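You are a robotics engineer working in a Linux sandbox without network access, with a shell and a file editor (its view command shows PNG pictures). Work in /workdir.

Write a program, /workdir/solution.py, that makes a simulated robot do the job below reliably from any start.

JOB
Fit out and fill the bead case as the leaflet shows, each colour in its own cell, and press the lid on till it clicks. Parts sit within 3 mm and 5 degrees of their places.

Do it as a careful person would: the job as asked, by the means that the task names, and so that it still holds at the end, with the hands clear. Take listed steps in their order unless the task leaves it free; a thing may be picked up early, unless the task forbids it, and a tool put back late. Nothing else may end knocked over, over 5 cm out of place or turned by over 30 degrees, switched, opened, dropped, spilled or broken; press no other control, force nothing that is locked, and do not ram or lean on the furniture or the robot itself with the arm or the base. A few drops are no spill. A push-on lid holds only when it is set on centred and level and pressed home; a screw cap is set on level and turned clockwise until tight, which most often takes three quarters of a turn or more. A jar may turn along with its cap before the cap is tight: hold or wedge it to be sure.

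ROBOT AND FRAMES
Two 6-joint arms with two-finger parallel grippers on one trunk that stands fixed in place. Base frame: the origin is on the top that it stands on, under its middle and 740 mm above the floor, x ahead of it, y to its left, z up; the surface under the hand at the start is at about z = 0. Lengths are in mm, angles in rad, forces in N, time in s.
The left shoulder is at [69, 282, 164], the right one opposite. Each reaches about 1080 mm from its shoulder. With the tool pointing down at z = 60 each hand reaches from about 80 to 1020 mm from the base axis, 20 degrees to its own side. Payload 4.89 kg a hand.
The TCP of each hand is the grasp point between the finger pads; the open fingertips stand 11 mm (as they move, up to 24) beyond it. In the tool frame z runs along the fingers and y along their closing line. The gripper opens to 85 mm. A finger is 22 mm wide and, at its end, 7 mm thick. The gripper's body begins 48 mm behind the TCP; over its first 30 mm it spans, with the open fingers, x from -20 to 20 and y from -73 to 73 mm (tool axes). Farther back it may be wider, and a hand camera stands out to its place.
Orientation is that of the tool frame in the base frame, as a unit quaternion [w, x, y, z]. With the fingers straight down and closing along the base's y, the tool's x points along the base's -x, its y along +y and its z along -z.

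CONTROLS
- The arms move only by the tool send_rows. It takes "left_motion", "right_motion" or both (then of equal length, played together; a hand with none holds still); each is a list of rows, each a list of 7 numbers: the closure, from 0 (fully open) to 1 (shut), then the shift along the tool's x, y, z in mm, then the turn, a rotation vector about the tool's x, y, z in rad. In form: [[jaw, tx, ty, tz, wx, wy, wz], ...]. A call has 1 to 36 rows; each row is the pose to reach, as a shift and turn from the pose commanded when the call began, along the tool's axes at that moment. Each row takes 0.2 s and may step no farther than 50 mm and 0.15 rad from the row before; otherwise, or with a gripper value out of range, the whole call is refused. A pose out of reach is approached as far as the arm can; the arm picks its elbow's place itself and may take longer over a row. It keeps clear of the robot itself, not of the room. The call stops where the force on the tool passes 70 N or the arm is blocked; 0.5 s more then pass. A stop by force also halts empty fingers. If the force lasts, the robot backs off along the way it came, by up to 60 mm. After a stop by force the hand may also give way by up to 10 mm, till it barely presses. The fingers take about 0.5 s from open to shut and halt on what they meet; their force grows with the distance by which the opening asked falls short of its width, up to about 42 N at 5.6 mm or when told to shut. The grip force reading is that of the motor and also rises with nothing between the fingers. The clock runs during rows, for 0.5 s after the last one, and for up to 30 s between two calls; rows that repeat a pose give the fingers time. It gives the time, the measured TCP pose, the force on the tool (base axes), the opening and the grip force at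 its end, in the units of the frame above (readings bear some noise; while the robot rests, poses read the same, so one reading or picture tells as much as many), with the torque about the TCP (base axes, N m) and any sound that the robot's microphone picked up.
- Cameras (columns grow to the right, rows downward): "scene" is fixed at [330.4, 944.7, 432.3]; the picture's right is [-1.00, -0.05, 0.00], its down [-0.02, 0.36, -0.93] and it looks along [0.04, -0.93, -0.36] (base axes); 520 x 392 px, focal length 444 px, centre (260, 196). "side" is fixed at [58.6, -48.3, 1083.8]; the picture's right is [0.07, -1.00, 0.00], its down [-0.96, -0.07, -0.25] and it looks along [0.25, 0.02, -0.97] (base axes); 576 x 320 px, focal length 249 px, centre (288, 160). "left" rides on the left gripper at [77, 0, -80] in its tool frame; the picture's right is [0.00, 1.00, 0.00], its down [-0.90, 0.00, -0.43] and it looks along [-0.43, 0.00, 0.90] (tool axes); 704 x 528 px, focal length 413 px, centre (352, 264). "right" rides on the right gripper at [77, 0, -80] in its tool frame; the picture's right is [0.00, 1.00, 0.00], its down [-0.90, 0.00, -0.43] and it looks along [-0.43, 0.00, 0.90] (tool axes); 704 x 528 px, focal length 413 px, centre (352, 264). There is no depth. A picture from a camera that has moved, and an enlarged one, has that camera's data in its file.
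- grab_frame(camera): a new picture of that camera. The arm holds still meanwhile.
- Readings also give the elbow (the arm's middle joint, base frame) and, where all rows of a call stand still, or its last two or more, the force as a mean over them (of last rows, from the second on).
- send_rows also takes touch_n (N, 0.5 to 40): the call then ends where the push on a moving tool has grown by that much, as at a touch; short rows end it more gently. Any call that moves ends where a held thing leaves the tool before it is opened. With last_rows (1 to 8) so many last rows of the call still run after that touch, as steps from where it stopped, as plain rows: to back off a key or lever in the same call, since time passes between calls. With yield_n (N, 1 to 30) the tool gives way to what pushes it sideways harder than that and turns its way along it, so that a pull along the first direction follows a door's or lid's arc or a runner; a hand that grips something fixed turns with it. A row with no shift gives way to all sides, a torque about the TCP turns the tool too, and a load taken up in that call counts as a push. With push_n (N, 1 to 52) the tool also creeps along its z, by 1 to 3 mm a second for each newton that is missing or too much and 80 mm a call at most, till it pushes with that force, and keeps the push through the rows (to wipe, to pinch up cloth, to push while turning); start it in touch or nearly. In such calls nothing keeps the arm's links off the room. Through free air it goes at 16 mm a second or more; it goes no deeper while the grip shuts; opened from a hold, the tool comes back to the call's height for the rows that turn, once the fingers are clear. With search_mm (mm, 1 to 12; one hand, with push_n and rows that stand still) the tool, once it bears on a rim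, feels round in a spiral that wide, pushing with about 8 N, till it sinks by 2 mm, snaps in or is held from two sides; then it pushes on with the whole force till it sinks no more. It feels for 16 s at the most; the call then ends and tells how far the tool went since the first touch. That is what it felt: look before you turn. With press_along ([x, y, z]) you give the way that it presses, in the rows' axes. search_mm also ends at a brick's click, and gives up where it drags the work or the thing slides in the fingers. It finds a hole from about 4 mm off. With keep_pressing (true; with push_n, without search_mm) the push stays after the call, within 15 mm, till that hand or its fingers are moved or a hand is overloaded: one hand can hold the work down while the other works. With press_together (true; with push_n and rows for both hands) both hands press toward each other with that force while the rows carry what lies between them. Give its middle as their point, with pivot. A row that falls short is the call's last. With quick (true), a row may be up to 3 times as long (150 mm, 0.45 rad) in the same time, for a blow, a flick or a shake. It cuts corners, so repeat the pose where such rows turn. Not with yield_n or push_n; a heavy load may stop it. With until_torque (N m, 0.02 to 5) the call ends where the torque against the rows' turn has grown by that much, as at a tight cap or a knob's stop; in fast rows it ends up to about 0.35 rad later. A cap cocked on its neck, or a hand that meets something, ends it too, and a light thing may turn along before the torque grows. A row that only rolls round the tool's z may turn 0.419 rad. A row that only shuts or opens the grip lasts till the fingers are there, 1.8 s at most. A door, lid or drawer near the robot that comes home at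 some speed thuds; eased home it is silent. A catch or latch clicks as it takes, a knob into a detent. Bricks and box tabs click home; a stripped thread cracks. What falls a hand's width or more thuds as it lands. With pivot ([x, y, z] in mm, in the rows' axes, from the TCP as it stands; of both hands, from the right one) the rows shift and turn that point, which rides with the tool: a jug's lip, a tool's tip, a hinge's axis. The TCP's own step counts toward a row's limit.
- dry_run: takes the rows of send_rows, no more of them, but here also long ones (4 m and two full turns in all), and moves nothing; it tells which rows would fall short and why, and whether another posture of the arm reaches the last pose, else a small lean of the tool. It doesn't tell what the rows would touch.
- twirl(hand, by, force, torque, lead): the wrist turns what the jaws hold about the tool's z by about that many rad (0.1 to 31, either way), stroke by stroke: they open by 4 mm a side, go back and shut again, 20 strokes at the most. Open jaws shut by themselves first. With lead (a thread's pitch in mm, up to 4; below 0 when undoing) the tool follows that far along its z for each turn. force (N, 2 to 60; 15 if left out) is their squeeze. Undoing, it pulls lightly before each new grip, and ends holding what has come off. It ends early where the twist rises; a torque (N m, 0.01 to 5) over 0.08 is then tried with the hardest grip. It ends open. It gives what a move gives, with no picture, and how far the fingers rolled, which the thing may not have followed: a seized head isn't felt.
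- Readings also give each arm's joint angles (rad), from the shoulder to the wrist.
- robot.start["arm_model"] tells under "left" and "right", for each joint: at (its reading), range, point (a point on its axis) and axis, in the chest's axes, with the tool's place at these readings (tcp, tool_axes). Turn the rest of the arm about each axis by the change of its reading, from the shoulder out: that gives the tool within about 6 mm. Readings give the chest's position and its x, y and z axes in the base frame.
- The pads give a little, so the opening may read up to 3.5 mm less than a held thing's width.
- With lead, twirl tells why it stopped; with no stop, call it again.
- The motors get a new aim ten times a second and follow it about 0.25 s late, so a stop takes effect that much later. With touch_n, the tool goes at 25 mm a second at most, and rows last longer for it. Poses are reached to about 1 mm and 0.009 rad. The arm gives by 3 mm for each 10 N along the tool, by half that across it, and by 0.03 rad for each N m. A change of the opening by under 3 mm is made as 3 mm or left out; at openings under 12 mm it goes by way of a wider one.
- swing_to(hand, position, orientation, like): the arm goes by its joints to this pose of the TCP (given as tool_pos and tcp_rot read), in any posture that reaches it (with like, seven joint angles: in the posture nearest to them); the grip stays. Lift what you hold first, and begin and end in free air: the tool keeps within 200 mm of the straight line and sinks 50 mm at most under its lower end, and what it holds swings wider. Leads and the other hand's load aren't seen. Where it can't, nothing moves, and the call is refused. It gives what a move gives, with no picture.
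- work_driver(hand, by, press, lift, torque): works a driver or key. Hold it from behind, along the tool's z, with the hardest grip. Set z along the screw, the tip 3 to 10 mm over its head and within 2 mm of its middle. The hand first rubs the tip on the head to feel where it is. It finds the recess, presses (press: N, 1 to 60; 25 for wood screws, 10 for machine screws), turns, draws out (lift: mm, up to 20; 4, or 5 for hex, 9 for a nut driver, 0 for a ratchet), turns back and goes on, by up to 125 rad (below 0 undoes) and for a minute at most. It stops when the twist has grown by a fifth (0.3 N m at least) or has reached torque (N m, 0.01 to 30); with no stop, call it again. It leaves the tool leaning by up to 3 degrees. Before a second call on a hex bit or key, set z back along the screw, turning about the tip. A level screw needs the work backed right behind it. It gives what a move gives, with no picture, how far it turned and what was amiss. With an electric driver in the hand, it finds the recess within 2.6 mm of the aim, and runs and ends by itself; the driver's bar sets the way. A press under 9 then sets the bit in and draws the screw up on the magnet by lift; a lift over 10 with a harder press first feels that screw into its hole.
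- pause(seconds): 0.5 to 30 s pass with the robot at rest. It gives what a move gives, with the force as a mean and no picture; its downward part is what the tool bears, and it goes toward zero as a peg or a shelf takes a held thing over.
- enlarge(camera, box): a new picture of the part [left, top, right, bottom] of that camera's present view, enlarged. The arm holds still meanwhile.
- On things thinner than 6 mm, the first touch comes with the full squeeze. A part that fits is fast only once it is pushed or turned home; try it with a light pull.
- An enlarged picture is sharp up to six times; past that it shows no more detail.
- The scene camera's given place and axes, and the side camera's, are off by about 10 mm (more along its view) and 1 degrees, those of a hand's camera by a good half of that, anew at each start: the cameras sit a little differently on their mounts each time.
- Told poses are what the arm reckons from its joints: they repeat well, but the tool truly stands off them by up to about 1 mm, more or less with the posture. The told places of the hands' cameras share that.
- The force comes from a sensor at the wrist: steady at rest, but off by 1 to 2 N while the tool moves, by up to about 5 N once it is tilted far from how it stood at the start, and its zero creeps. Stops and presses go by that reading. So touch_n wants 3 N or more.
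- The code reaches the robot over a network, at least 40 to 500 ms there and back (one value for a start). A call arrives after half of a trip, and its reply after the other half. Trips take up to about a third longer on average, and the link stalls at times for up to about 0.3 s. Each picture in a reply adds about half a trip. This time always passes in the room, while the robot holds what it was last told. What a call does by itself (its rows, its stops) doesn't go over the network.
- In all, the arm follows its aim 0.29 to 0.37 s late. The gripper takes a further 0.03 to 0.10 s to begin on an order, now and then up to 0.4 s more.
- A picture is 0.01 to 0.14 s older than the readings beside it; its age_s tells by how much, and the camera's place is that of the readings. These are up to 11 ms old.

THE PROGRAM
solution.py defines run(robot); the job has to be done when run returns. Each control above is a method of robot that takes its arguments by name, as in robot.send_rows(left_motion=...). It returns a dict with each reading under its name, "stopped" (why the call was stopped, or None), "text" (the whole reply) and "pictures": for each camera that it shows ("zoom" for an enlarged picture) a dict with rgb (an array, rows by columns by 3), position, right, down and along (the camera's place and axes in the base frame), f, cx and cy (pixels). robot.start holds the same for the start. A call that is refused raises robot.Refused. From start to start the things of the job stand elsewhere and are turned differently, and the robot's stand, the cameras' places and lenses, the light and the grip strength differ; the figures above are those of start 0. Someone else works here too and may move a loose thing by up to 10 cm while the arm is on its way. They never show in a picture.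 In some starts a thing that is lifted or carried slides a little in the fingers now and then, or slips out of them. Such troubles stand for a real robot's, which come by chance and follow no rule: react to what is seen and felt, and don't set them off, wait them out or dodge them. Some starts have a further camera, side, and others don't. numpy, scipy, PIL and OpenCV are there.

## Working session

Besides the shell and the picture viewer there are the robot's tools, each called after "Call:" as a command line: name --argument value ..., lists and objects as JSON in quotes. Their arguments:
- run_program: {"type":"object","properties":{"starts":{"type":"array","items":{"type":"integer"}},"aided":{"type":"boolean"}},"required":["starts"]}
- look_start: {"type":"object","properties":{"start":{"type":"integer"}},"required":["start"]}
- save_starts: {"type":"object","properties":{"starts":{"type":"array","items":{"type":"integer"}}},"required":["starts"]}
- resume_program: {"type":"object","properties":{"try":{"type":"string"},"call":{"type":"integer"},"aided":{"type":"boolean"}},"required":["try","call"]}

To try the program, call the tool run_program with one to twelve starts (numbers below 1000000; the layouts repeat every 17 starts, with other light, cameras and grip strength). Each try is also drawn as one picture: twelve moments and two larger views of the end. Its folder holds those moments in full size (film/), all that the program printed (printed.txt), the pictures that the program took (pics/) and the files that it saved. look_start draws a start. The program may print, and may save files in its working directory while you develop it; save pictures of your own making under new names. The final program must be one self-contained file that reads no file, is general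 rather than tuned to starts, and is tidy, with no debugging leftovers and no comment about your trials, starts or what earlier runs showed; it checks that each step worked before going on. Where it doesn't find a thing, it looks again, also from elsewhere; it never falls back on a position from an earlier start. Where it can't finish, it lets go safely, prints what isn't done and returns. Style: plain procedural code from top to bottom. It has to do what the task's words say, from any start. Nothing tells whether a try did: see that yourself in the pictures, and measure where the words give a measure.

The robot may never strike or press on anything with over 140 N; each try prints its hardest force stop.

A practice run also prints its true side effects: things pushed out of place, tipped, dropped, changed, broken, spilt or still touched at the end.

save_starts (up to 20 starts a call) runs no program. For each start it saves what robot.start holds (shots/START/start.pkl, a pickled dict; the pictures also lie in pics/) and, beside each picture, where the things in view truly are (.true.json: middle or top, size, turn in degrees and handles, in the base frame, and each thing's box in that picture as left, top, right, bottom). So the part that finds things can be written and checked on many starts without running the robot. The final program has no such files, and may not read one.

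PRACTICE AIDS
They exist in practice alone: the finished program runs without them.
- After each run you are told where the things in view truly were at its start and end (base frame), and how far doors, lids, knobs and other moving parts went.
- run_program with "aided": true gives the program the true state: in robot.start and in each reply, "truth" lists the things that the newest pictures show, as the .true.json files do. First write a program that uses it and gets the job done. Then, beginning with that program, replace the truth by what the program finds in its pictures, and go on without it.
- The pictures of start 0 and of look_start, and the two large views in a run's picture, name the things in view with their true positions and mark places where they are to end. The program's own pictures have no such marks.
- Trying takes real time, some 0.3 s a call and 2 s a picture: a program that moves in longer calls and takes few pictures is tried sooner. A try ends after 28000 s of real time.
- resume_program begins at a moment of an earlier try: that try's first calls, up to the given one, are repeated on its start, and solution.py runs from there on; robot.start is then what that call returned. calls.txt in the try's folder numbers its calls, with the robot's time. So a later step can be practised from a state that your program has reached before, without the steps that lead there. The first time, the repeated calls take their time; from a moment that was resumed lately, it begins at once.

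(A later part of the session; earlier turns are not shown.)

```bash
cd /workdir; cat src/40_find.py
```

```text
# ---------------------------------------------------------------- finding things

TABLE_EDGE = -30


def plan_view(views, colour, height, middle, size, step):
    """How well each point of a square on a level shows a colour, over all views that see it."""
    corner = np.array([middle[0] - step * (size // 2), middle[1] - step * (size // 2), height])
    total, weight = np.zeros((2, size, size), np.float32)
    ticks = np.arange(size, dtype=np.float32)
    for view in views:
        place, turn = camera(view)
        local = np.array([turn[0] * step, turn[1] * step, (corner - place) @ turn]).T
        lens = np.array([[view["f"], 0, view["centre"][0]], [0, view["f"], view["centre"][1]], [0, 0, 1]])
        layers = np.dstack([colour_map(view, colour), np.ones_like(hidden(view))]) * (1 - hidden(view))[..., None]
        layers = cv2.warpPerspective(layers, lens @ local, (size, size), flags=cv2.INTER_LINEAR | cv2.WARP_INVERSE_MAP)
        depth = local[2, 0] * ticks + local[2, 1] * ticks[:, None] + local[2, 2]
        share = (depth > 20) * 300 / np.maximum(depth, 150)
        total += share * layers[..., 0]
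        weight += share * layers[..., 1]
    return total / (weight + 0.2)


def scan(views, colour, height, half, middle, span, count=1):
    """The poses on a level where a rectangle of this colour stands out most, the best first."""
    step = float(np.clip(half[1] / 3, 1.5, 5))
    size = 2 * int((span + half[0]) / step) + 1
    plan = plan_view(views, colour, height, middle, size, step)
    long, wide = (max(1, int(2 * length / step - 1) | 1) for length in half[:2])
    gap = 2
    best, best_yaw = np.full((2, size, size), -1, np.float32)
    stride = 180 if half[0] == half[1] else np.clip(np.degrees(half[1] / half[0]), 2, 6)
    for yaw in np.arange(0, 180, stride):
        turn = cv2.getRotationMatrix2D((size // 2, size // 2), yaw, 1)
        turned = cv2.warpAffine(plan, turn, (size, size))
        sides, ends = cv2.blur(turned, (long, 3)), cv2.blur(turned, (5, wide))
        beside = [np.roll(sides, way * (wide // 2 + gap + 1), axis=0) for way in (-1, 1)]
        beyond = [np.roll(ends, way * (long // 2 + gap + 2), axis=1) for way in (-1, 1)]
        score = cv2.blur(turned, (long, wide)) - 0.7 * np.maximum(*beside) - 0.3 * np.maximum(*beyond)
        score = cv2.warpAffine(score, turn, (size, size), flags=cv2.INTER_LINEAR | cv2.WARP_INVERSE_MAP)
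        best_yaw[score > best] = yaw
        best = np.maximum(best, score)
    x, y = np.meshgrid(*[middle[i] + step * (np.arange(size) - size // 2) for i in (0, 1)])
    covered = (leaflet_gaps(np.dstack([x, y, 0 * x])) < -12) | (x > state["leaflet"][0] + 150)
    best[(np.hypot(x - middle[0], y - middle[1]) > span) | (x < TABLE_EDGE) | covered] = -1
    found = []
    while len(found) < count and best.max() > 0.04:
        at = np.unravel_index(np.argmax(best), best.shape)
        p = pose(x[at], y[at], height, best_yaw[at])
        found.append((best[at], p))
        local = np.abs(to_local(p, np.dstack([x, y, np.full_like(x, height)])))
        best[(local[..., 0] < 1.5 * half[0]) & (local[..., 1] < half[1] + 10)] = -1
    return found


def leaflet_foot(views):
    """How far ahead the leaflet begins, less a margin, and where its middle is."""
    whiteness = plan_view(views, "white", 0, (520, 0), 281, 3.0)
    ahead = whiteness[100:200].mean(axis=0)
    foot = 110 + int(np.argmax([ahead[i:i + 6].mean() - ahead[i - 6:i].mean() for i in range(110, 190)]))
    across = np.convolve(whiteness[:, foot + 3:foot + 9].mean(axis=1), np.ones(int(LEAFLET_HALF / 1.5)), "same")
    return 520 + 3 * (foot - 140) - 8, 3 * (int(np.argmax(across)) - 140)


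def agreement(views, name, p):
    """The share of the part's outline that is found at this pose, in the three views that show it best."""
    shares = []
    for view in views:
        matches, shown = match([view], name, p, 3)
        shares.append(np.count_nonzero(np.abs(misfit(matches, p)) < 1.3) / max(shown, 15))
    return float(np.mean(sorted(shares)[-3:]))


def shows(views, colour, p, points, facing=None):
    """How well these points of a part show a colour, in the views that see them from the side they face."""
    values = []
    for view in views:
        if facing is None or (to_local(p, camera(view)[0]) - np.mean(points, axis=0)) @ facing > 25:
            pixels = project(view, to_world(p, points))[0]
            values += list(sample(colour_map(view, colour), pixels)[sample(hidden(view), pixels, 1.0) < 0.1])
    return float(np.mean(values)) if values else 0.0


def standing_seeds(views, name, middle, span, count):
    """Poses at which the part may stand the right way up."""
    kind = kind_of(name)
    colour, height, half, centre = {
        "case": ("case", 45, (93, 71), 26), "rack": ("rack", 12, (48, 74), 6),
        "long divider": ("white", 34, (89.5, 1.5), 19), "short divider": ("grey", 34, (54, 1.5), 19),
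        "pot": (name.split()[0], 41, (15, 15), 21), "clip box": ("white", 40, (83, 10), 20),
        "lid": ("handle", 37, (43, 7), 19)}[kind]
    return [p + UP * (centre - height) for _, p in scan(views, colour, height, half, middle, span, count)]


def bar_contrast(views, colour, half, middles, turns, margin):
    """How well bars of these half sizes, with these middles and axes, stand out in a colour."""
    way, total, weight = turns[:, :, 0], 0.0, 0.0
    for view in views:
        side = np.cross(way, middles - camera(view)[0])
        side /= np.linalg.norm(side, axis=1, keepdims=True)
        width = np.abs(np.einsum("ni,nij->nj", side, turns))[:, 1:] @ half[1:]
        pairs = [[(along * (half[0] - 4), sign * np.maximum(width - margin, 0)), (along * (half[0] - 4), sign * (width + margin))]
                 for along in np.linspace(-1, 1, 9) for sign in (-1, 1)]
        pairs += [[(sign * (half[0] - margin - 2), across * width), (sign * (half[0] + margin + 2), across * width)]
                  for across in (-0.5, 0, 0.5) for sign in (-1, 1)]
        pixels = project(view, [[middles + u * way + v[:, None] * side for u, v in pair] for pair in pairs])[0]
        values, seen = sample(colour_map(view, colour), pixels), 1 - sample(hidden(view), pixels, 1.0).max(axis=1)
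        total += ((values[:, 0] - 0.85 * values[:, 1]) * seen).sum(axis=0)
        weight += (0.6 + 0.4 * seen).sum(axis=0)
    return total / weight


def settle_bar(views, colour, half, seed):
    """From a rough seed, the pose in any tilt in which a bar stands out most, and how well it does."""
    chance = np.random.default_rng(0)
    poses = seed + chance.normal(size=(1500, 6)) * [12, 12, 12, 7, 16, 0]
    poses[:, 5] = chance.uniform(-90, 90, len(poses))
    for margin in (7, 6, 5, 4, 3.5, 3, 2.5, 2, 2, 2):
        turns = Rotation.from_euler("ZYX", poses[:, 3:], degrees=True).as_matrix()
        sunk = np.maximum(np.abs(turns[:, 2]) @ half - poses[:, 2] - 1, 0)
        scores = bar_contrast(views, colour, half, poses[:, :3], turns, margin) - 0.03 * sunk
        best = poses[np.argsort(-scores)[:40]]
        parents = best[chance.integers(0, len(best), (3, 600))]
        jitter = chance.normal(size=(600, 6)) * [0.4, 0.4, 0.4, 0.25, 0.4, 1.5] * margin
        poses = np.vstack([best, parents[0] + 0.5 * (parents[1] - parents[2]) + jitter])
    return scores.max(), best[0]


def fallen_seeds(views, name, middle, span):
    """Poses at which the part may lie or lean."""
    kind = kind_of(name)
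    if kind == "pot":
        caps = [seed for height in range(8, 90, 9) for seed in scan(views, name.split()[0], height, (11, 11), middle, span)]
        leans = [(0, 0)] + [(yaw, 90) for yaw in range(0, 180, 30)] + [(yaw, 45) for yaw in range(0, 360, 60)]
        return [compose(pose(*cap[:3], yaw, pitch), pose(0, 0, -15))
                for _, cap in sorted(caps, key=lambda seed: -seed[0])[:1] for yaw, pitch in leans]
    colour, half = {"short divider": ("grey", HALF[kind]), "lid": ("handle", (43, 7, 4.5))}.get(kind, ("white", HALF[kind]))
    seeds, bars = [], []
    for height in (4, 18, 32, 46, 60, 80):
        seeds += scan(views, colour, height, (half[0], max(7, 0.7 * half[2])), middle, span, 2)
    for _, seed in sorted(seeds, key=lambda entry: -entry[0])[:7]:
        bars.append(settle_bar(views, colour, np.array(half, float), seed))
    bars = [bar for _, bar in sorted(bars, key=lambda entry: -entry[0])[:4]]
    if kind == "lid":
        return [compose(bar * [1, 1, 1, 1, 1, 0], compose(pose(0, 0, 0, roll=roll), pose(0, 0, -14.5)))
                for bar in bars[:2] for roll in (0, -20, 20)]
    return bars


def at_rest(views, name, p):
    """The pose, made exact if it is close to one in which the part stands or lies level on the table or the rack."""
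    up, half = axes(p)[2], HALF[kind_of(name)]
    if kind_of(name) == "pot":
        # A pot's turn about its own axis doesn't matter.
        axis = axes(p)[:, 2]
        p = pose(*p[:3], np.degrees(np.arctan2(axis[1], axis[0])), tilt(p))
        up = axes(p)[2]
    axis = np.argmax(np.abs(up))
    levels = half[axis] + np.array([0, 4, 12])
    level = levels[np.argmin(np.abs(levels - p[2]))]
    slack = 12 if kind_of(name) == "pot" else 5
    if abs(up[axis]) < np.cos(np.radians(slack)) or abs(level - p[2]) > 3 or abs(up[0]) * half[0] > 4 > axis > 0:
        return p
    exact = pose(p[0], p[1], level, p[3], *np.round(p[4:] / 90) * 90)
    return fit(views, name, exact, (3, 3, 0, 0 if kind_of(name) == "pot" and axis == 2 else 3, 0, 0), (4, 3))[0]


def unclaimed(name, p):
    """Whether no other known part stands at this place."""
    return all(gaps(p[None, :3], other, where(other))[0] > 1
               for other in state["things"] if other not in (name, "case", "rack")) or name in ("case", "rack")


def right_way_round(views, name, p):
    """Of the poses with the same outline, the one in which the part's marks are where they belong."""
    kind, standing = kind_of(name), tilt(p) < 12
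    turns = [pose(0, 0, 0), pose(0, 0, 0, 180)]
    if not standing:
        turns += [pose(0, 0, 0, 0, 0, 180), pose(0, 0, 0, 180, 0, 180)]
    if kind == "pot":
        turns = [pose(0, 0, 0), pose(0, 0, 30, 0, 180)]

    def marks(q):
        if kind == "case":
            ribs = [[x + side, 65, z] for x in (-45, 0, 45) for side in (-3, 3) for z in (0, 8)]
            label = [[x, -72, z] for x in (-12, 0, 12) for z in (-3, 0, 3)]
            return shows(views, "busy", q, ribs, [0, -1, 0]) + 0.5 * shows(views, "white", q, label, [0, -1, 0])
        if kind == "short divider":
            depths = (-2.5, -4, -5.5) if standing else (-3, -6, -9, -12)
            return -shows(views, "dark", q, [[x + dx, 0, z] for x in (-47.2, 4) for dx in (-0.7, 0.7) for z in depths])
        if kind == "long divider":
            return -shows(views, "white", q, [[x, 0, z] for x in (-45, 0, 45) for z in (3, 6, 9, 12)])
        if kind == "clip box":
            return shows(views, "busy", q, [[x, 0, z] for x in range(-60, 61, 8) for z in (-14, -8)])
        body = drum(8, -15, -5)[::7]
        return shows(views, "busy", q, body) - (to_world(q, [0, 0, -21])[2] < -5)

    if kind in ("rack", "lid") or (standing and kind in ("long divider", "clip box")):
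        return p
    return max((compose(p, turn) for turn in turns), key=marks)


def locate(views, name, middle, span):
    """The pose in which the part stands within a span of this place, or None."""
    enough = 0.62 if kind_of(name) == "short divider" else 0.42
    for guess in standing_seeds(views, name, middle, span, 5):
        p = fit(views, name, guess, (6, 6, 0, 3, 0, 0), (9, 4, 3))[0]
        if unclaimed(name, p) and agreement(views, name, p) > enough:
            return p if kind_of(name) == "pot" else right_way_round(views, name, p)
    return None


def blank_out_lookalikes(views, name):
    """Have the views leave out the known parts that could be mistaken for this one."""
    kinds = ("long divider", "clip box") if kind_of(name) in ("long divider", "clip box") else ("short divider",)
    if kind_of(name) in kinds:
        others = [(kind_of(other), where(other)) for other in state["things"] if other != name and kind_of(other) in kinds]
        for view in views:
            view["in the way"] = [to_world(p, block(*HALF[kind][:2], 8 - HALF[kind][2], HALF[kind][2])) for kind, p in others]
            view.pop("hidden", None)


def locate_fallen(views, name, middle, span):
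    """The pose in which the part stands, lies or leans within a span of this place, or None."""
    blank_out_lookalikes(views, name)
    found = []
    for guess in standing_seeds(views, name, middle, span, 2) + fallen_seeds(views, name, middle, span):
        p = fit(views, name, guess, (6, 6, 6, 10, 15, 15) if kind_of(name) == "pot" else (5, 5, 5, 3, 3, 8), (9, 5, 3, 3))[0]
        if unclaimed(name, p):
            found.append((agreement(views, name, p), p))
    share, p = max(found, key=lambda entry: entry[0], default=(0, None))
    note("fallen", name, share, p)
    if share < 0.4:
        return None
    return at_rest(views, name, right_way_round(views, name, at_rest(views, name, p)))
```

```bash
cd /workdir; cat src/50_plan.py
```

```text
# ---------------------------------------------------------------- choosing grasps

def gaps(points, name, p):
    """How far each point lies outside a part in this pose."""
    local, least = to_local(p, points), np.inf
    corner = 16.5 if kind_of(name) == "pot" else 0.0
    for middle, half in blocks_of(name):
        x, y, z = np.moveaxis(np.abs(local - middle) - half + [corner, corner, 0], -1, 0)
        across = np.hypot(np.maximum(x, 0), np.maximum(y, 0)) + np.minimum(np.maximum(x, y), 0) - corner
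        least = np.minimum(least, np.hypot(np.maximum(across, 0), np.maximum(z, 0)) + np.minimum(np.maximum(across, z), 0))
    return least


def free_space(points, but):
    """How far each point lies from the leaflet and from all known parts but one."""
    least = leaflet_gaps(points)
    middle = points.reshape(-1, 3).mean(axis=0)
    radius = np.linalg.norm(points - middle, axis=-1).max()
    for name in state["things"]:
        p = where(name)
        if name != but and apart(p, middle) < radius + np.hypot(*HALF[kind_of(name)][:2]) + 60:
            least = np.minimum(least, gaps(points, name, p))
    return least


def finger_points(width, wide):
    """Points on the outside of both fingers as they go from the wide opening to the part's width."""
    points = []
    for gap in np.unique(np.r_[np.arange(width, wide, 6), wide]):
        for rise in (0, 3, 6, 10, 14, 18, 23, 28, 33, 38):
            outside = [(x, 7) for x in np.linspace(-11, 11, 7)]
            if rise >= 6:
                outside += [(x, np.interp(rise, [6, 14], [10, 13.5])) for x in (-7.5, 0, 7.5)]
            points += [(x, side * (gap / 2 + y), rise - tip_reach(gap))
                       for x, y in outside + [(-11, 3), (11, 3), (-11, 0), (11, 0)] for side in (-1, 1)]
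    return np.array(points)


def grasps_of(name):
    """The ways to hold a part, in its own axes.

    Each has the hand's pose, the part's width between the fingers, how wide they come in, a cost, and its use:
    whether the part can be put in like this, has to be set down and taken anew, or handed over.
    """
    kind, grasps = kind_of(name), []
    x, y, z = HALF[kind]

    def add(use, cost, point, depth, width, wides, face=(0, 0, 0), yaws=(0, 180), pitches=(0,)):
        for yaw in yaws:
            for pitch in pitches:
                at = compose(pose(*point, *face), pose(0, 0, 0, yaw, pitch))
                for wide in wides:
                    grasps.append({"pose": backed_off(at, tip_reach(width) - depth), "width": width, "wide": wide,
                                   "use": use, "cost": cost + 0.6 * abs(pitch) + 1.5 * (wides[0] - wide)})

    if kind == "pot":
        around = range(-180, 180, 15)
        add("put in", 0, (0, 0, z), 8.5, 33, (52, 44, 38), yaws=around)
        add("set down", 35, (0, 0, 16), 13, 33, (52, 42), yaws=around, pitches=(-50, -35, -20, 20, 35, 50))
        add("set down", 55, (0, 0, 15), 8, 33, (52, 42), yaws=around, pitches=(-50, -35, 35, 50))
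        add("set down", 90, (0, 0, -12), 12, 32, (52, 42), (0, 0, 180), around, (-45, 45))
    elif kind == "lid":
        add("put in", 0, (0, 0, z), 16, 14, (40,), pitches=(0, -15, 15))
    elif kind == "clip box":
        add("put in", 0, (0, 0, z), 10, 20, (42, 32, 26))
        for along in (-35, 0, 35):
            add("set down", 40 + abs(along) / 3, (along, 0, z), 14, 20, (42, 30), pitches=(0, -20, 20, -35, 35))
        for along in (-48, 48):
            for roll in (-90, 90):
                add("hand over", 90, (along, 0, 0), 6, 40, (60, 50), (0, 0, roll), pitches=(0, -15, 15))
        add("set down", 150, (0, 0, -z), 14, 20, (42, 30), (0, 0, 180))
    else:
        long = kind == "long divider"
        for along, cost in ((-9, 0), (9, 6), (-40, 12), (40, 25), (-68, 45), (68, 60)) if long else ():
            for yaw, way in ((0, 1), (180, -1)):
                add("put in", cost, (along * way, 0, z), 15, 3, (24, 14), yaws=(yaw,))
        for along, yaw, cost in () if long else ((-21.5, 0, 4), (-21.5, 180, 0), (23, 0, 2), (23, 180, 6)):
            add("put in", cost, (along, 0, z), 15, 3, (24, 14), yaws=(yaw,), pitches=(0, -15, 15) if along < 0 else (0,))
        for along in (-72, -40, 40, 72) if long else (-42, -28, 28, 42):
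            add("set down", 120, (along, 0, z), 9, 3, (20, 12), pitches=(0, -20, 20))
            add("set down", 120, (along, 0, -z), 9, 3, (20, 12), (0, 0, 180), pitches=(0, -20, 20))
            for roll in (-90, 90):
                for depth, cost in ((6, 70), (0.8, 80)):
                    add("hand over", cost + abs(along) / 2, (along, 0, 0), depth, 30, (44, 36), (0, 0, roll))
    return grasps


def tilt(p):
    return np.degrees(np.arccos(np.clip(axes(p)[2, 2], -1, 1)))


def effort(hand, p, back=60):
    """How awkward a pose is for an arm; infinite where it is out of the question."""
    gap = min(clearance(hand, p), clearance(hand, backed_off(p, back)))
    if gap < 4 or room(hand, p) < 3 or tilt(p) > 57:
        return np.inf
    twist = abs(unwound(hand, p)[3] + 25 * SIDE[hand])
    return 1.5 * max(0, 25 - gap) + 0.7 * max(0, 30 - room(hand, p)) + 0.06 * (twist + max(0, -p[1] * SIDE[hand]))


def goals_for(name, grasp):
    """The poses in the case's axes in which the part, held like this, may be let go."""
    place, kind = PLACES[name], kind_of(name)
    turns = [0] if kind == "short divider" else [0, 180]
    if kind == "pot":
        turns = [turn - grasp["pose"][3] for turn in turns]
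        if place[1] > 0:
            # There is no room for a finger at the back wall unless the pot leans away from it.
            place = compose(place + pose(0, -16, -21, roll=10), pose(0, 16, 21))
    return [compose(place, pose(0, 0, 0, turn)) for turn in turns]


def best_goal(hand, name, grasp):
    """The effort of the easiest of these goals, and that goal."""
    goals = goals_for(name, grasp)
    efforts = [effort(hand, compose(compose(where("case"), goal), grasp["pose"]) + UP * 15) for goal in goals]
    return min(efforts), goals[int(np.argmin(efforts))]


def finger_room(name, grasp, p):
    """The least gap that the hand leaves to the table and to other things when it takes the part in this pose."""
    at = compose(p, grasp["pose"])
    points = to_world(at, finger_points(grasp["width"], grasp["wide"]))
    spheres = to_world(at, HAND_SPHERES[2:, :3])
    body = np.minimum(free_space(spheres, name), spheres[:, 2]) - HAND_SPHERES[2:, 3]
    return min(free_space(points, name).min(), points[:, 2].min(), body.min())


def choose_grasps(name):
    """The hands and grasps with which the part can be taken where it lies, the best first."""
    p, options = where(name), []
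    for grasp in grasps_of(name):
        at = compose(p, grasp["pose"])
        if tilt(at) > 57:
            continue
        for hand in HANDS:
            cost = grasp["cost"] + effort(hand, at) + 0.4 * tilt(at) + (0 if hand == state["busy"] else 3)
            cost += 12 * state["failed"].count((name, hand, grasp["use"]))
            if grasp["use"] == "put in" and cost < np.inf:
                cost += best_goal(hand, name, grasp)[0]
            if cost < np.inf:
                options.append((cost, hand, grasp))
    ranked = []
    for cost, hand, grasp in sorted(options, key=lambda option: option[0]):
        if len(ranked) >= 8 and cost > sorted(entry[0] for entry in ranked)[7]:
            break
        gap = finger_room(name, grasp, p)
        if gap > (0.3 if grasp["width"] == 30 else 1.0):
            ranked.append((cost + 5 * max(0, 6 - gap), hand, grasp))
    return [entry[1:] for entry in sorted(ranked, key=lambda entry: entry[0])[:8]]


def free_spots(name, near):
    """Places on the table where the part has room, the nearest roomy ones first."""
    spots = np.stack(np.meshgrid(np.arange(140, 480, 20), np.arange(-320, 321, 20), 12), axis=-1).reshape(-1, 3)
    space = free_space(spots.astype(float), name)
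    costs = 0.25 * np.hypot(*(spots[:, :2] - near[:2]).T) - np.minimum(space, 100)
    return [spots[i] for i in np.argsort(costs) if space[i] > 40]


def resting_options(hand, name, grasp):
    """Poses on free table in which the held part can be let go, standing if it can be and else lying."""
    kind, now = kind_of(name), state["at"][hand]
    x, y, z = HALF[kind]
    rests = {"pot": [pose(0, 0, z), compose(pose(0, 0, 17, pitch=90), pose(0, 0, 0, -grasp["pose"][3])),
                     compose(pose(0, 0, 17, pitch=-90), pose(0, 0, 0, -grasp["pose"][3]))],
             "clip box": [pose(0, 0, z), pose(0, 0, 21.3, roll=135)], "lid": [pose(0, 0, z)]
             }.get(kind, [pose(0, 0, 11.7, roll=roll) for roll in (45, 135)])
    outline_points = block(x, y, -z, z) if kind == "pot" else np.vstack([block(x * k / 6, y, -z, z) for k in range(7)])
    for rest in rests:
        options = []
        for spot in free_spots(name, now)[:25]:
            for yaw in range(-180, 180, 30):
                p = compose(pose(spot[0], spot[1], 0, yaw), rest)
                at = compose(p, grasp["pose"])
                cost = effort(hand, at)
                if cost < np.inf:
                    space = free_space(to_world(p, outline_points), name).min()
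                    cost += effort(hand, pose(spot[0], spot[1], 56, yaw)) + 0.1 * abs(unwound(hand, at)[3] - now[3])
                    if space > 15 and cost < np.inf:
                        options.append((cost + 0.15 * apart(at, now) - 0.6 * min(space, 60), p))
        options = [p for _, p in sorted(options, key=lambda option: option[0])[:30]]
        options = [p for p in options if finger_room(name, {**grasp, "wide": grasp["width"] + 14}, p) > 1]
        if options:
            return options[:6]
    return []


def meetings(giver, name, grasp):
    """Ways to pass the held part to the other hand, the best first: the part's pose and the other hand's grasp."""
    taker, now, options = OTHER[giver], state["at"][giver], []
    holds_for = [other for other in grasps_of(name) if other["use"] == "put in" and not other["pose"][4]
                 and other["wide"] in (24, 42) and abs(other["pose"][0] - grasp["pose"][0]) > 44]
    holds_for = [(best_goal(taker, name, other)[0] + other["cost"], other) for other in holds_for]
    # The part's top leans toward the taker, and the face that the giver is on toward the giver.
    face = np.sign(grasp["pose"][1])
    for x in range(200, 401, 50):
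        for y in range(-200, 201, 50):
            space = min(free_space(np.array([[x, y, 12.0]]), name)[0], 70)
            for turn in (0, -25, 25):
                p = pose(x, y, 92, turn + (0 if face == SIDE[giver] else 180), 0, 45 * face)
                at = compose(p, grasp["pose"])
                cost = effort(giver, at) + 0.05 * apart(at, now) - 0.4 * space
                for more, other in holds_for if cost < np.inf else ():
                    options.append((cost + more + effort(taker, compose(p, other["pose"]), 120), p, other))
    return [option[1:] for option in sorted(options, key=lambda option: option[0])[:6] if option[0] < np.inf]


def aim(target, yaw, pitch, distance):
    """The pose from which the hand's camera sees the target, a little above the middle of its picture."""
    turn = axes(pose(0, 0, 0, yaw, pitch))
    sight = turn @ CAMERA_AXES @ [0, -0.15, 1]
    return pose(*(np.asarray(target[:3]) - sight * distance - turn @ CAMERA_PLACE), yaw, pitch)


def viewpoints(hand, p, distance):
    """For each of four sides of a part, the poses from which the camera sees it obliquely from there."""
    sides = []
    for side in (90, -90, 0, 180):
        poses = [aim(p, p[3] + side + turn, pitch, distance + more)
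                 for more in (0, 70) for off in (0, -30, 30) for turn, pitch in ((off, -15), (off, 5), (off + 180, 55))]
        sides.append([q for q in poses if effort(hand, q, 0) < 40 and lowest(hand, q) > 68 and q[0] > 90 and abs(q[1]) < 470])
    return sides
```

```bash
cd /workdir; head -c 29000 src/60_job.py
```

```text
# ---------------------------------------------------------------- looking

TABLE_MIDDLE, TABLE_SPAN = (280, 0), 520
SURVEY = [(440, 330, 340, 20), (440, 80, 340, 20), (300, 40, 340, 30), (330, 230, 330, 40), (340, 230, 190, 60)]
AROUND_CASE = [(0, 25, 300), (0, -15, 260), (-80, 0, 240), (-150, 5, 260), (-80, 35, 250), (70, 0, 240)]


def look(hand):
    reply = state["robot"].grab_frame(camera=hand)
    keep(hand, reply)
    return view_from(hand, reply["pictures"][hand], opening(hand))


def work_with(hand):
    if not park(OTHER[hand]):
        raise RuntimeError(f"the {OTHER[hand]} arm can't get out of the way")
    state["busy"] = hand


def hand_for(p):
    return state["busy"] if abs(p[1]) < 120 else "left" if p[1] > 0 else "right"


def look_from(hand, poses):
    return [look(hand) for p in poses if travel(hand, p) is None]


def survey(hand):
    """Views of one hand's half of the table."""
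    work_with(hand)
    state["jaw"][hand] = 85
    return look_from(hand, [pose(x, y * SIDE[hand], z, 0, pitch) for x, y, z, pitch in SURVEY])


def look_at(hand, p, distance, count):
    """Views of a place from this many sides."""
    views = []
    for poses in viewpoints(hand, p, distance):
        if len(views) < count and any(travel(hand, q) is None for q in poses[:3]):
            views.append(look(hand))
    return views


def learn_the_table():
    """Calibrate both hands' cameras on the case and find the parts.  Returns whether the case was found."""
    views = []
    for hand in reversed(HANDS):
        wide = survey(hand)
        balance(wide)
        for guess in standing_seeds(views + wide, "case", TABLE_MIDDLE, TABLE_SPAN, 3):
            state["mount"][hand] = np.zeros(6)
            close = look_from(hand, [aim(guess + UP * 14, yaw * SIDE[hand], pitch, far) for yaw, pitch, far in AROUND_CASE])
            if len(close) >= 3:
                case, support = calibrate(close + wide, calibrate(close, guess)[0])
                note("calibrated", hand, state["mount"][hand], support, case)
                if support > 0.55:
                    break
        else:
            return False
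        views += wide + close
    state["leaflet"] = leaflet_foot(views)
    note("leaflet", state["leaflet"])
    things = state["things"]
    things["case"] = right_way_round(views, "case", case)
    for name in ["rack", *PLACES]:
        p = locate(views, name, TABLE_MIDDLE, TABLE_SPAN)
        note("found", name, p)
        if p is not None:
            things[name] = p
    order_dividers()
    return True


def order_dividers():
    """Number the dividers from the long ones' end of the rack on, so that each is taken with one side free."""
    things = state["things"]
    long, short = ([name for name in step if name in things] for step in STEPS[:2])
    if long and short:
        way = np.mean([things[name] for name in short], axis=0) - np.mean([things[name] for name in long], axis=0)
        for names in (long, short):
            things.update(zip(names, sorted((things[name] for name in names), key=lambda p: p[:2] @ way[:2])))


def search(name):
    """Find a part anew, first about where it was last known and then on the whole table.  Returns whether it is found."""
    state["seated"].pop(name, None)
    last = state["things"].pop(name, None)
    note("SEARCH", name, last)
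    for place in (last, None, None):
        if place is None:
            views = survey(OTHER[state["busy"]])
            place = locate_fallen(views + survey(OTHER[state["busy"]]), name, TABLE_MIDDLE, TABLE_SPAN)
        for distance, span in ((290, 230), (220, 70)) if place is not None else ():
            hand = hand_for(place)
            work_with(hand)
            state["jaw"][hand] = 85
            views = look_at(hand, pose(place[0], place[1], 20, place[3]), distance, 4)
            place = locate_fallen(views, name, place, span) if views else None
            if place is None:
                break
        if place is not None:
            note("FOUND", name, place, off_truth(name, place))
            state["things"][name] = place
            return True
    return False


def update_case(views, name="case"):
    """Fit the case anew.  Returns how far it has moved, or None if it isn't there."""
    before = where("case")
    p, support = fit(views, name, before, (4, 4, 0, 2, 0, 0), (14, 5, 3))
    note("case", p - before, support)
    if support < 0.55:
        return None
    state["things"]["case"] = p
    return apart(p, before) + 1.5 * abs(wrap(p[3] - before[3]))


def update_part(views, name):
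    """Fit a resting part anew.  Returns how far it has moved, or None if it isn't there."""
    before = where(name)
    p, support = fit(views, name, before, (4, 4, 0, 0 if kind_of(name) == "pot" else 2, 0, 0), (14, 5, 3))
    shift = to_local(before, p[:3])
    note("part", name, shift, wrap(p[3] - before[3]), support, off_truth(name, p))
    if support < 0.4:
        return None
    if "divider" in name and len(views) == 1 and abs(shift[1]) < 2.5:
        # Seen edge on, a divider's ends are less sure than its sides.
        p[:3] = to_world(before, np.clip(shift, [-1, -3, -3], [1, 3, 3]))
    state["things"][name] = p
    return apart(p, before)


def examine(name):
    """Look at a short divider from both sides to see which of its ends is notched."""
    hand = hand_for(where(name))
    work_with(hand)
    views = look_at(hand, where(name), 190, 2)
    if not views or update_part(views, name) is None:
        return search(name)
    state["things"][name] = right_way_round(views, name, where(name))
    return True


# ---------------------------------------------------------------- taking and carrying

def holds(hand, grasp):
    return abs(opening(hand) - grasp["width"]) < (1.7 if grasp["width"] < 5 else 3.5)


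def set_load(hand, name, grasp):
    x, y, z = HALF[kind_of(name)]
    corners = drum(x, -z, z)[::5] if kind_of(name) == "pot" else np.vstack([block(x * k, y, -z, z) for k in (0, 0.5, 1)])
    state["load"][hand] = np.c_[to_local(grasp["pose"], corners), np.zeros(len(corners))]
    state["things"].pop(name, None)


def release(hand, name, grasp, width):
    """Open the fingers; the part is then taken to be where the hand had it."""
    state["things"][name] = compose(state["at"][hand], inverse(grasp["pose"]))
    state["load"][hand] = np.zeros((0, 4))
    grip(hand, width)


def way_out(hand, p):
    """Poses that lead up from this one until the hand and its load are above everything on the table."""
    tops = [to_world(where(name), block(*HALF[kind_of(name)][:2], -HALF[kind_of(name)][2], HALF[kind_of(name)][2]))[:, 2].max()
            for name in state["things"] if apart(where(name), p) < 400]
    height = max(tops + [52]) + 9
    for back in (0, 30, 60, 90):
        aside = backed_off(p + UP * 12, back)
        above = aside + UP * max(0, height - lowest(hand, aside))
        if clearance(hand, above) > min(12, clearance(hand, p) - 3):
            break
    return [aside, above]


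def withdraw(hand):
    """Take the empty hand out the way it came, and up."""
    back = backed_off(state["at"][hand], 30)
    move(hand, [back, *way_out(hand, back)], rest=1)


def recover(hand, name, grasp):
    """After a part has slipped from the fingers, let it come to rest and find it."""
    note("LOST", name, state["at"][hand])
    state["things"][name] = compose(state["at"][hand], inverse(grasp["pose"]))
    state["load"][hand] = np.zeros((0, 4))
    move(hand, way_out(hand, state["at"][hand]), rest=8)
    return search(name)


def hover(name):
    """Bring a hand over the part, ready to take it.  Returns the hand and the grasp, or None."""
    for hand, grasp in choose_grasps(name):
        work_with(hand)
        at = unwound(hand, compose(where(name), grasp["pose"]))
        start = backed_off(at, 75)
        above = start if lowest(hand, start) > 60 else way_out(hand, start)[1]
        state["jaw"][hand] = grasp["wide"]
        if travel(hand, above) is None and in_reach(hand, [start, at, at + UP * 12]):
            note("grasp", name, hand, grasp["use"], grasp["wide"], at)
            return hand, grasp
    return None


def close_on(hand, name, grasp):
    """Go in, checking on the way that the part is still there, and shut the fingers.  Returns whether they hold it."""
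    def target():
        return unwound(hand, compose(where(name), grasp["pose"]))

    for back in (75, 28):
        settle(hand, backed_off(target(), back))
        moved = update_part([look(hand)], name)
        if moved is None or moved > 5:
            return False
    at, flat = target(), grasp["width"] == 30
    settle(hand, backed_off(at, 24))
    if flat:
        # A divider that lies flat is taken with the fingertips just clear of what it lies on.
        if move(hand, [backed_off(at, -4)], stride=3, touch_n=4):
            move(hand, [backed_off(state["at"][hand], 2.2)])
    else:
        move(hand, [at], stride=8, touch_n=8)
    if to_local(at, measured(hand)[:3])[2] < 4:
        grip(hand, 0)
        if holds(hand, grasp):
            return True
        grip(hand, grasp["wide"])
    state["failed"].append((name, hand, grasp["use"]))
    return False


def take(name):
    """Pick a part up.  Returns the hand and the grasp, or None."""
    for _ in range(5):
        choice = hover(name)
        if choice is None:
            return None
        hand, grasp = choice
        if close_on(hand, name, grasp):
            set_load(hand, name, grasp)
            move(hand, [state["at"][hand] + UP * 12], stride=8) or move(hand, way_out(hand, state["at"][hand] - UP * 12), rest=1)
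            if holds(hand, grasp):
                return hand, grasp
            found = recover(hand, name, grasp)
        else:
            withdraw(hand)
            found = search(name)
        if not found:
            return None
    return None


def set_down(hand, name, grasp):
    """Put the held part on free table and find it there."""
    for p in resting_options(hand, name, grasp):
        at = unwound(hand, compose(p, grasp["pose"]))
        if travel(hand, way_out(hand, at)[1]) is None or not holds(hand, grasp):
            break
    else:
        raise RuntimeError(f"there is no place to put the {name} down")
    if holds(hand, grasp):
        move(hand, [at + UP * 14]) or move(hand, [at - UP * 3], stride=5, touch_n=4)
    if not holds(hand, grasp):
        return recover(hand, name, grasp)
    release(hand, name, grasp, grasp["width"] + 14)
    withdraw(hand)
    state["things"][name] = p
    return tilt(p) < 1 or search(name)


def hand_over(giver, name, grasp):
    """Pass a part that is held by its edges to the other hand.  Returns that hand and its grasp, or None."""
    taker = OTHER[giver]
    for p, other in meetings(giver, name, grasp):
        at, to = unwound(giver, compose(p, grasp["pose"])), unwound(taker, compose(p, other["pose"]))
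        note("MEET", p, at, to)
        if travel(giver, at) is None and holds(giver, grasp):
            settle(giver, at)
            points, radii = spheres_of(giver, at)
            state["shun"][taker] = [(point, point, radius) for point, radius in zip(points, radii)]
            state["jaw"][taker] = other["wide"]
            stop = travel(taker, backed_off(to, 120))
            state["shun"][taker] = []
            if not stop and holds(giver, grasp):
                settle(taker, backed_off(to, 35))
                stop = move(taker, [to], stride=6, touch_n=6) or grip(taker, 0)
                if not stop and holds(taker, other):
                    grip(giver, grasp["width"] + 16)
                    state["load"][giver] = np.zeros((0, 4))
                    set_load(taker, name, other)
                    move(giver, [backed_off(at, 25)], stride=6)
                    move(giver, [backed_off(at, 140)])
                    work_with(taker)
                    return taker, {**other, "doubt": 3}
                grip(taker, other["wide"])
                move(taker, [backed_off(to, 120)])
            work_with(giver)
        if not holds(giver, grasp):
            recover(giver, name, grasp)
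            return None
    set_down(giver, name, grasp)
    return None


# ---------------------------------------------------------------- putting in

def in_hand(view, hand, name, grasp):
    """The grasp as the hand's own camera sees it; the part is then marked as being in the way of that view."""
    kind = kind_of(name)
    guess = compose(measured(hand), inverse(grasp["pose"]))
    doubt = (3, 3, 3, 0, 0, 0) if kind == "pot" else (2, 1, 3, 1, 2, 0)
    p, support = fit([view], name, guess, doubt, (14, 5, 3))
    level = state["at"][hand] * [0, 0, 0, 1, 0, 0]
    error = np.r_[to_local(level, p[:3] - guess[:3])[:2], 0, wrap(p[3] - guess[3]), 0, 0] * (support > 0.5)
    note("in hand", to_local(level, p[:3] - guess[:3]), wrap(p[3:] - guess[3:]), support, off_truth(name, guess))
    limit = {"pot": (5, 2, 0, 0, 0, 0), "lid": (0.5, 1.5, 0, 1, 0, 0)}.get(kind, (grasp.get("doubt", 1), 1.5, 0, 1, 0, 0))
    error = np.clip(error, np.negative(limit), limit)
    p = guess + np.r_[to_world(level, error[:3]), error[3:]]
    if kind != "lid":
        x, y, z = HALF[kind]
        view["in the way"] = [to_world(p, drum(x, -z, z) if kind == "pot" else block(x, y, -z, z))]
        view.pop("hidden")
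    return compose(inverse(p), measured(hand))


def line_up(hand, name, grasp, goal, height, nudge):
    """Bring the held part over its goal by sight.  Returns the hand's pose at the goal, or None."""
    def target(held):
        return unwound(hand, compose(compose(where("case"), goal + pose(*nudge, 0)), held))

    for _ in range(4):
        above = target(grasp["pose"]) + UP * height
        if travel(hand, compose(above, pose(-20, 0, 0)) * [1, 1, 0, 1, 1, 1] + UP * (above[2] + 4)) or not holds(hand, grasp):
            return None
        view = look(hand)
        held = in_hand(view, hand, name, grasp)
        before = where("case")
        moved = update_case([view], "veiled case" if name == "lid" else "case")
        if name == "lid" and moved is not None and moved < 2.5:
            state["things"]["case"] = before
        if moved is None:
            p = locate(look_at(hand, before, 300, 3), "case", before, 160)
            if p is None:
                return None
            state["things"]["case"] = p
        elif moved < 5:
            at = target(held)
            return at if settle(hand, at + UP * height) is None else None
    return None


def lower(hand, name, at):
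    """Lower the held part into its place.  Returns whether it got there."""
    kind = kind_of(name)
    if kind == "lid":
        return press_lid(hand, at)
    if kind == "clip box":
        # The channel is too narrow for the fingers, which stop just above the case's rim.
        at = at + UP * (53.5 + tip_reach(20) - at[2])
        move(hand, [at], stride=4, touch_n=5)
        return measured(hand)[2] - at[2] < 3
    move(hand, [at - UP * 2.5], stride=4, touch_n=5 if kind == "pot" else 10)
    note("lowered", measured(hand)[2] - at[2])
    return measured(hand)[2] - at[2] < 9


def press_lid(hand, at):
    """Set the lid on and press it down by steps.  Returns whether it clicked."""
    move(hand, [at - UP * 3], stride=2, touch_n=5)
    note("lid touch", measured(hand)[2] - at[2])
    for _ in range(12):
        heard = state["reply"]["text"]
        if "snap" in heard or "click" in heard:
            move(hand, [state["at"][hand] - UP * 2, at - UP * 0.5])
            return True
        if state["reply"][hand + "_contact_force"][2] > 40:
            break
        move(hand, [state["at"][hand] - UP * 2], rest=1)
    return False


def sits_right(views, name):
    """Whether the part is seen in its place, a pot anywhere in its cell; if so it counts as seated there."""
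    kind, place = kind_of(name), PLACES[name]
    doubt = (6, 6, 2, 0, 0, 0) if kind == "pot" else (2, 3, 2, 2, 2, 0) if len(views) > 1 else (3, 3, 0, 2, 0, 0)
    p, support = fit(views, name, compose(where("case"), place), doubt, (22, 8, 3) if kind == "pot" else (12, 5, 3))
    error = compose(inverse(compose(where("case"), place)), p)
    note("SITS", name, error, support, off_place(name))
    if support < 0.35 or np.abs(error[:2]).max() > {"pot": 10, "lid": 6}.get(kind, 3.5) or np.abs(error[2:]).max() > 3.5:
        return False
    state["seated"][name] = compose(place, error * [1, 1, 0, 0, 0, 0])
    return True


def check(hand, name):
    """Rise from the part just let go and look at it.  Returns whether it sits in its place."""
    kind = kind_of(name)
    move(hand, [state["at"][hand] + UP * 12], stride=4)
    move(hand, [state["at"][hand] + UP * 45])
    state["jaw"][hand] = 60
    move(hand, [compose(state["at"][hand], pose(-20, 0, 0)) * [1, 1, 1, 1, 0, 0] + UP * 30], rest=1)
    views = [look(hand)]
    if "divider" in kind:
        views += look_at(hand, compose(where("case"), PLACES[name]), 210, 1)
    if kind != "lid":
        update_case(views)
    return sits_right(views, name)


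def centre(hand, name):
    """Push a pot toward the middle of its cell with the inside of one finger.  Returns whether it was pushed."""
    error = state["seated"][name][:2] - PLACES[name][:2]
    goal, options = compose(where("case"), PLACES[name]), []
    for axis in np.flatnonzero(np.abs(error) > 1.4):
        way = -np.sign(error[axis]) * np.eye(6)[axis]
        for wide in range(41, 80, 3):
            for yaw in (90 - 90 * axis, -90 - 90 * axis):
                end = pose(*(error * (1 - np.abs(way[:2]))), 16 + tip_reach(wide), yaw) + way * (wide / 2 - 16.7)
                path = [unwound(hand, compose(goal, end - way * run)) for run in (abs(error[axis]) + 2.5, 0, 2)]
                gap = min(free_space(to_world(p, finger_points(wide, wide)), name).min() for p in path)
                if gap > 0.5 and effort(hand, path[0]) < np.inf:
                    options.append((effort(hand, path[0]) - 10 * min(gap, 4) - 20 * abs(error[axis]), wide, path))
    if not options or np.linalg.norm(error) < 1.9:
        return False
    _, state["jaw"][hand], (start, end, back) = min(options, key=lambda option: option[0])
    if travel(hand, start + UP * 40) or settle(hand, start + UP * 16):
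        return False
    move(hand, [start], stride=4, touch_n=4) or move(hand, [end, end, end, back], stride=1.5)
    return True


def put_in(hand, name, grasp):
    """Put the held part in its place and check it.  Returns whether it sits there."""
    kind = kind_of(name)
    height = 15 if kind == "lid" else 57
    tries = [(grasp, nudge) for nudge in ((0, 0), (0, 0), (1.5, 1), (-1.5, -1), (1.5, -2), (-1.5, 2))]
    if kind == "short divider":
        # One that won't go down may have its notched end the other way.
        turned = {**grasp, "pose": compose(pose(0, 0, 0, 180), grasp["pose"])}
        tries[2:2] = [(turned, (0, 0))] * 2
    for grasp, nudge in tries:
        cost, goal = best_goal(hand, name, grasp)
        at = line_up(hand, name, grasp, goal, height, nudge) if cost < np.inf else None
        home = at is not None and lower(hand, name, at)
        if not holds(hand, grasp):
            recover(hand, name, grasp)
            return False
        if home:
            break
        note("JAM", name, at is None)
        if at is not None:
            move(hand, [at + UP * height], stride=10)
    else:
        set_down(hand, name, grasp)
        return False
    release(hand, name, grasp, {"pot": 37.5, "clip box": 24.5, "lid": 40}.get(kind, 14))
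    if kind == "pot" and PLACES[name][1] > 0:
        move(hand, [state["at"][hand] + np.r_[axes(where("case")) @ [0, 3, 3], 0, 0, 0]], stride=1.5)
    seated = check(hand, name)
    for _ in range(3):
        if seated and kind == "pot" and centre(hand, name):
            seated = check(hand, name)
    if not seated:
        search(name)
    return seated


def fit_in(name):
    """Take one part and put it in its place.  Returns whether it sits there."""
    note("==", name)
    if name not in state["things"]:
        search(name)
    elif kind_of(name) == "short divider" and tilt(where(name)) < 1:
        examine(name)
    for _ in range(7):
        held = take(name) if name in state["things"] else None
        if held is None:
            return False
        if held[1]["use"] == "hand over":
            held = hand_over(held[0], name, held[1])
        if held and held[1]["use"] == "set down":
            set_down(held[0], name, held[1])
        elif held and put_in(held[0], name, held[1]):
            return True
    return False


def do_the_job():
    for hand in HANDS:
        move(hand, [state["at"][hand] * [1, 1, 0, 1, 1, 1] + UP * 345])
    for hand in HANDS:
        park(hand)
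    if not learn_the_table():
        return
    for step in STEPS:
        for name in list(step) * 3:
            if name not in state["seated"]:
                fit_in(name)
        if any(name not in state["seated"] for name in step):
            return


def run(robot):
    state.update(robot=robot, reply=robot.start, busy="right", leaflet=(520, 0), things={}, seated={}, failed=[], gain={})
    for key, value in (("jaw", 85), ("mount", np.zeros(6)), ("load", np.zeros((0, 4))), ("shun", [])):
        state[key] = dict.fromkeys(HANDS, value)
    state["commanded"] = {hand: measured(hand) for hand in HANDS}
    state["at"] = {hand: measured(hand) * [1, 1, 1, 0, 0, 0] for hand in HANDS}
    try:
        do_the_job()
    except (robot.Refused, RuntimeError) as trouble:
        print("Giving up:", trouble)
    for hand in HANDS:
        park(hand)
    missing = [name for name in PLACES if name not in state["seated"]]
    print("Not in place: " + ", ".join(missing) if missing else "The case is filled and its lid is on.")
```

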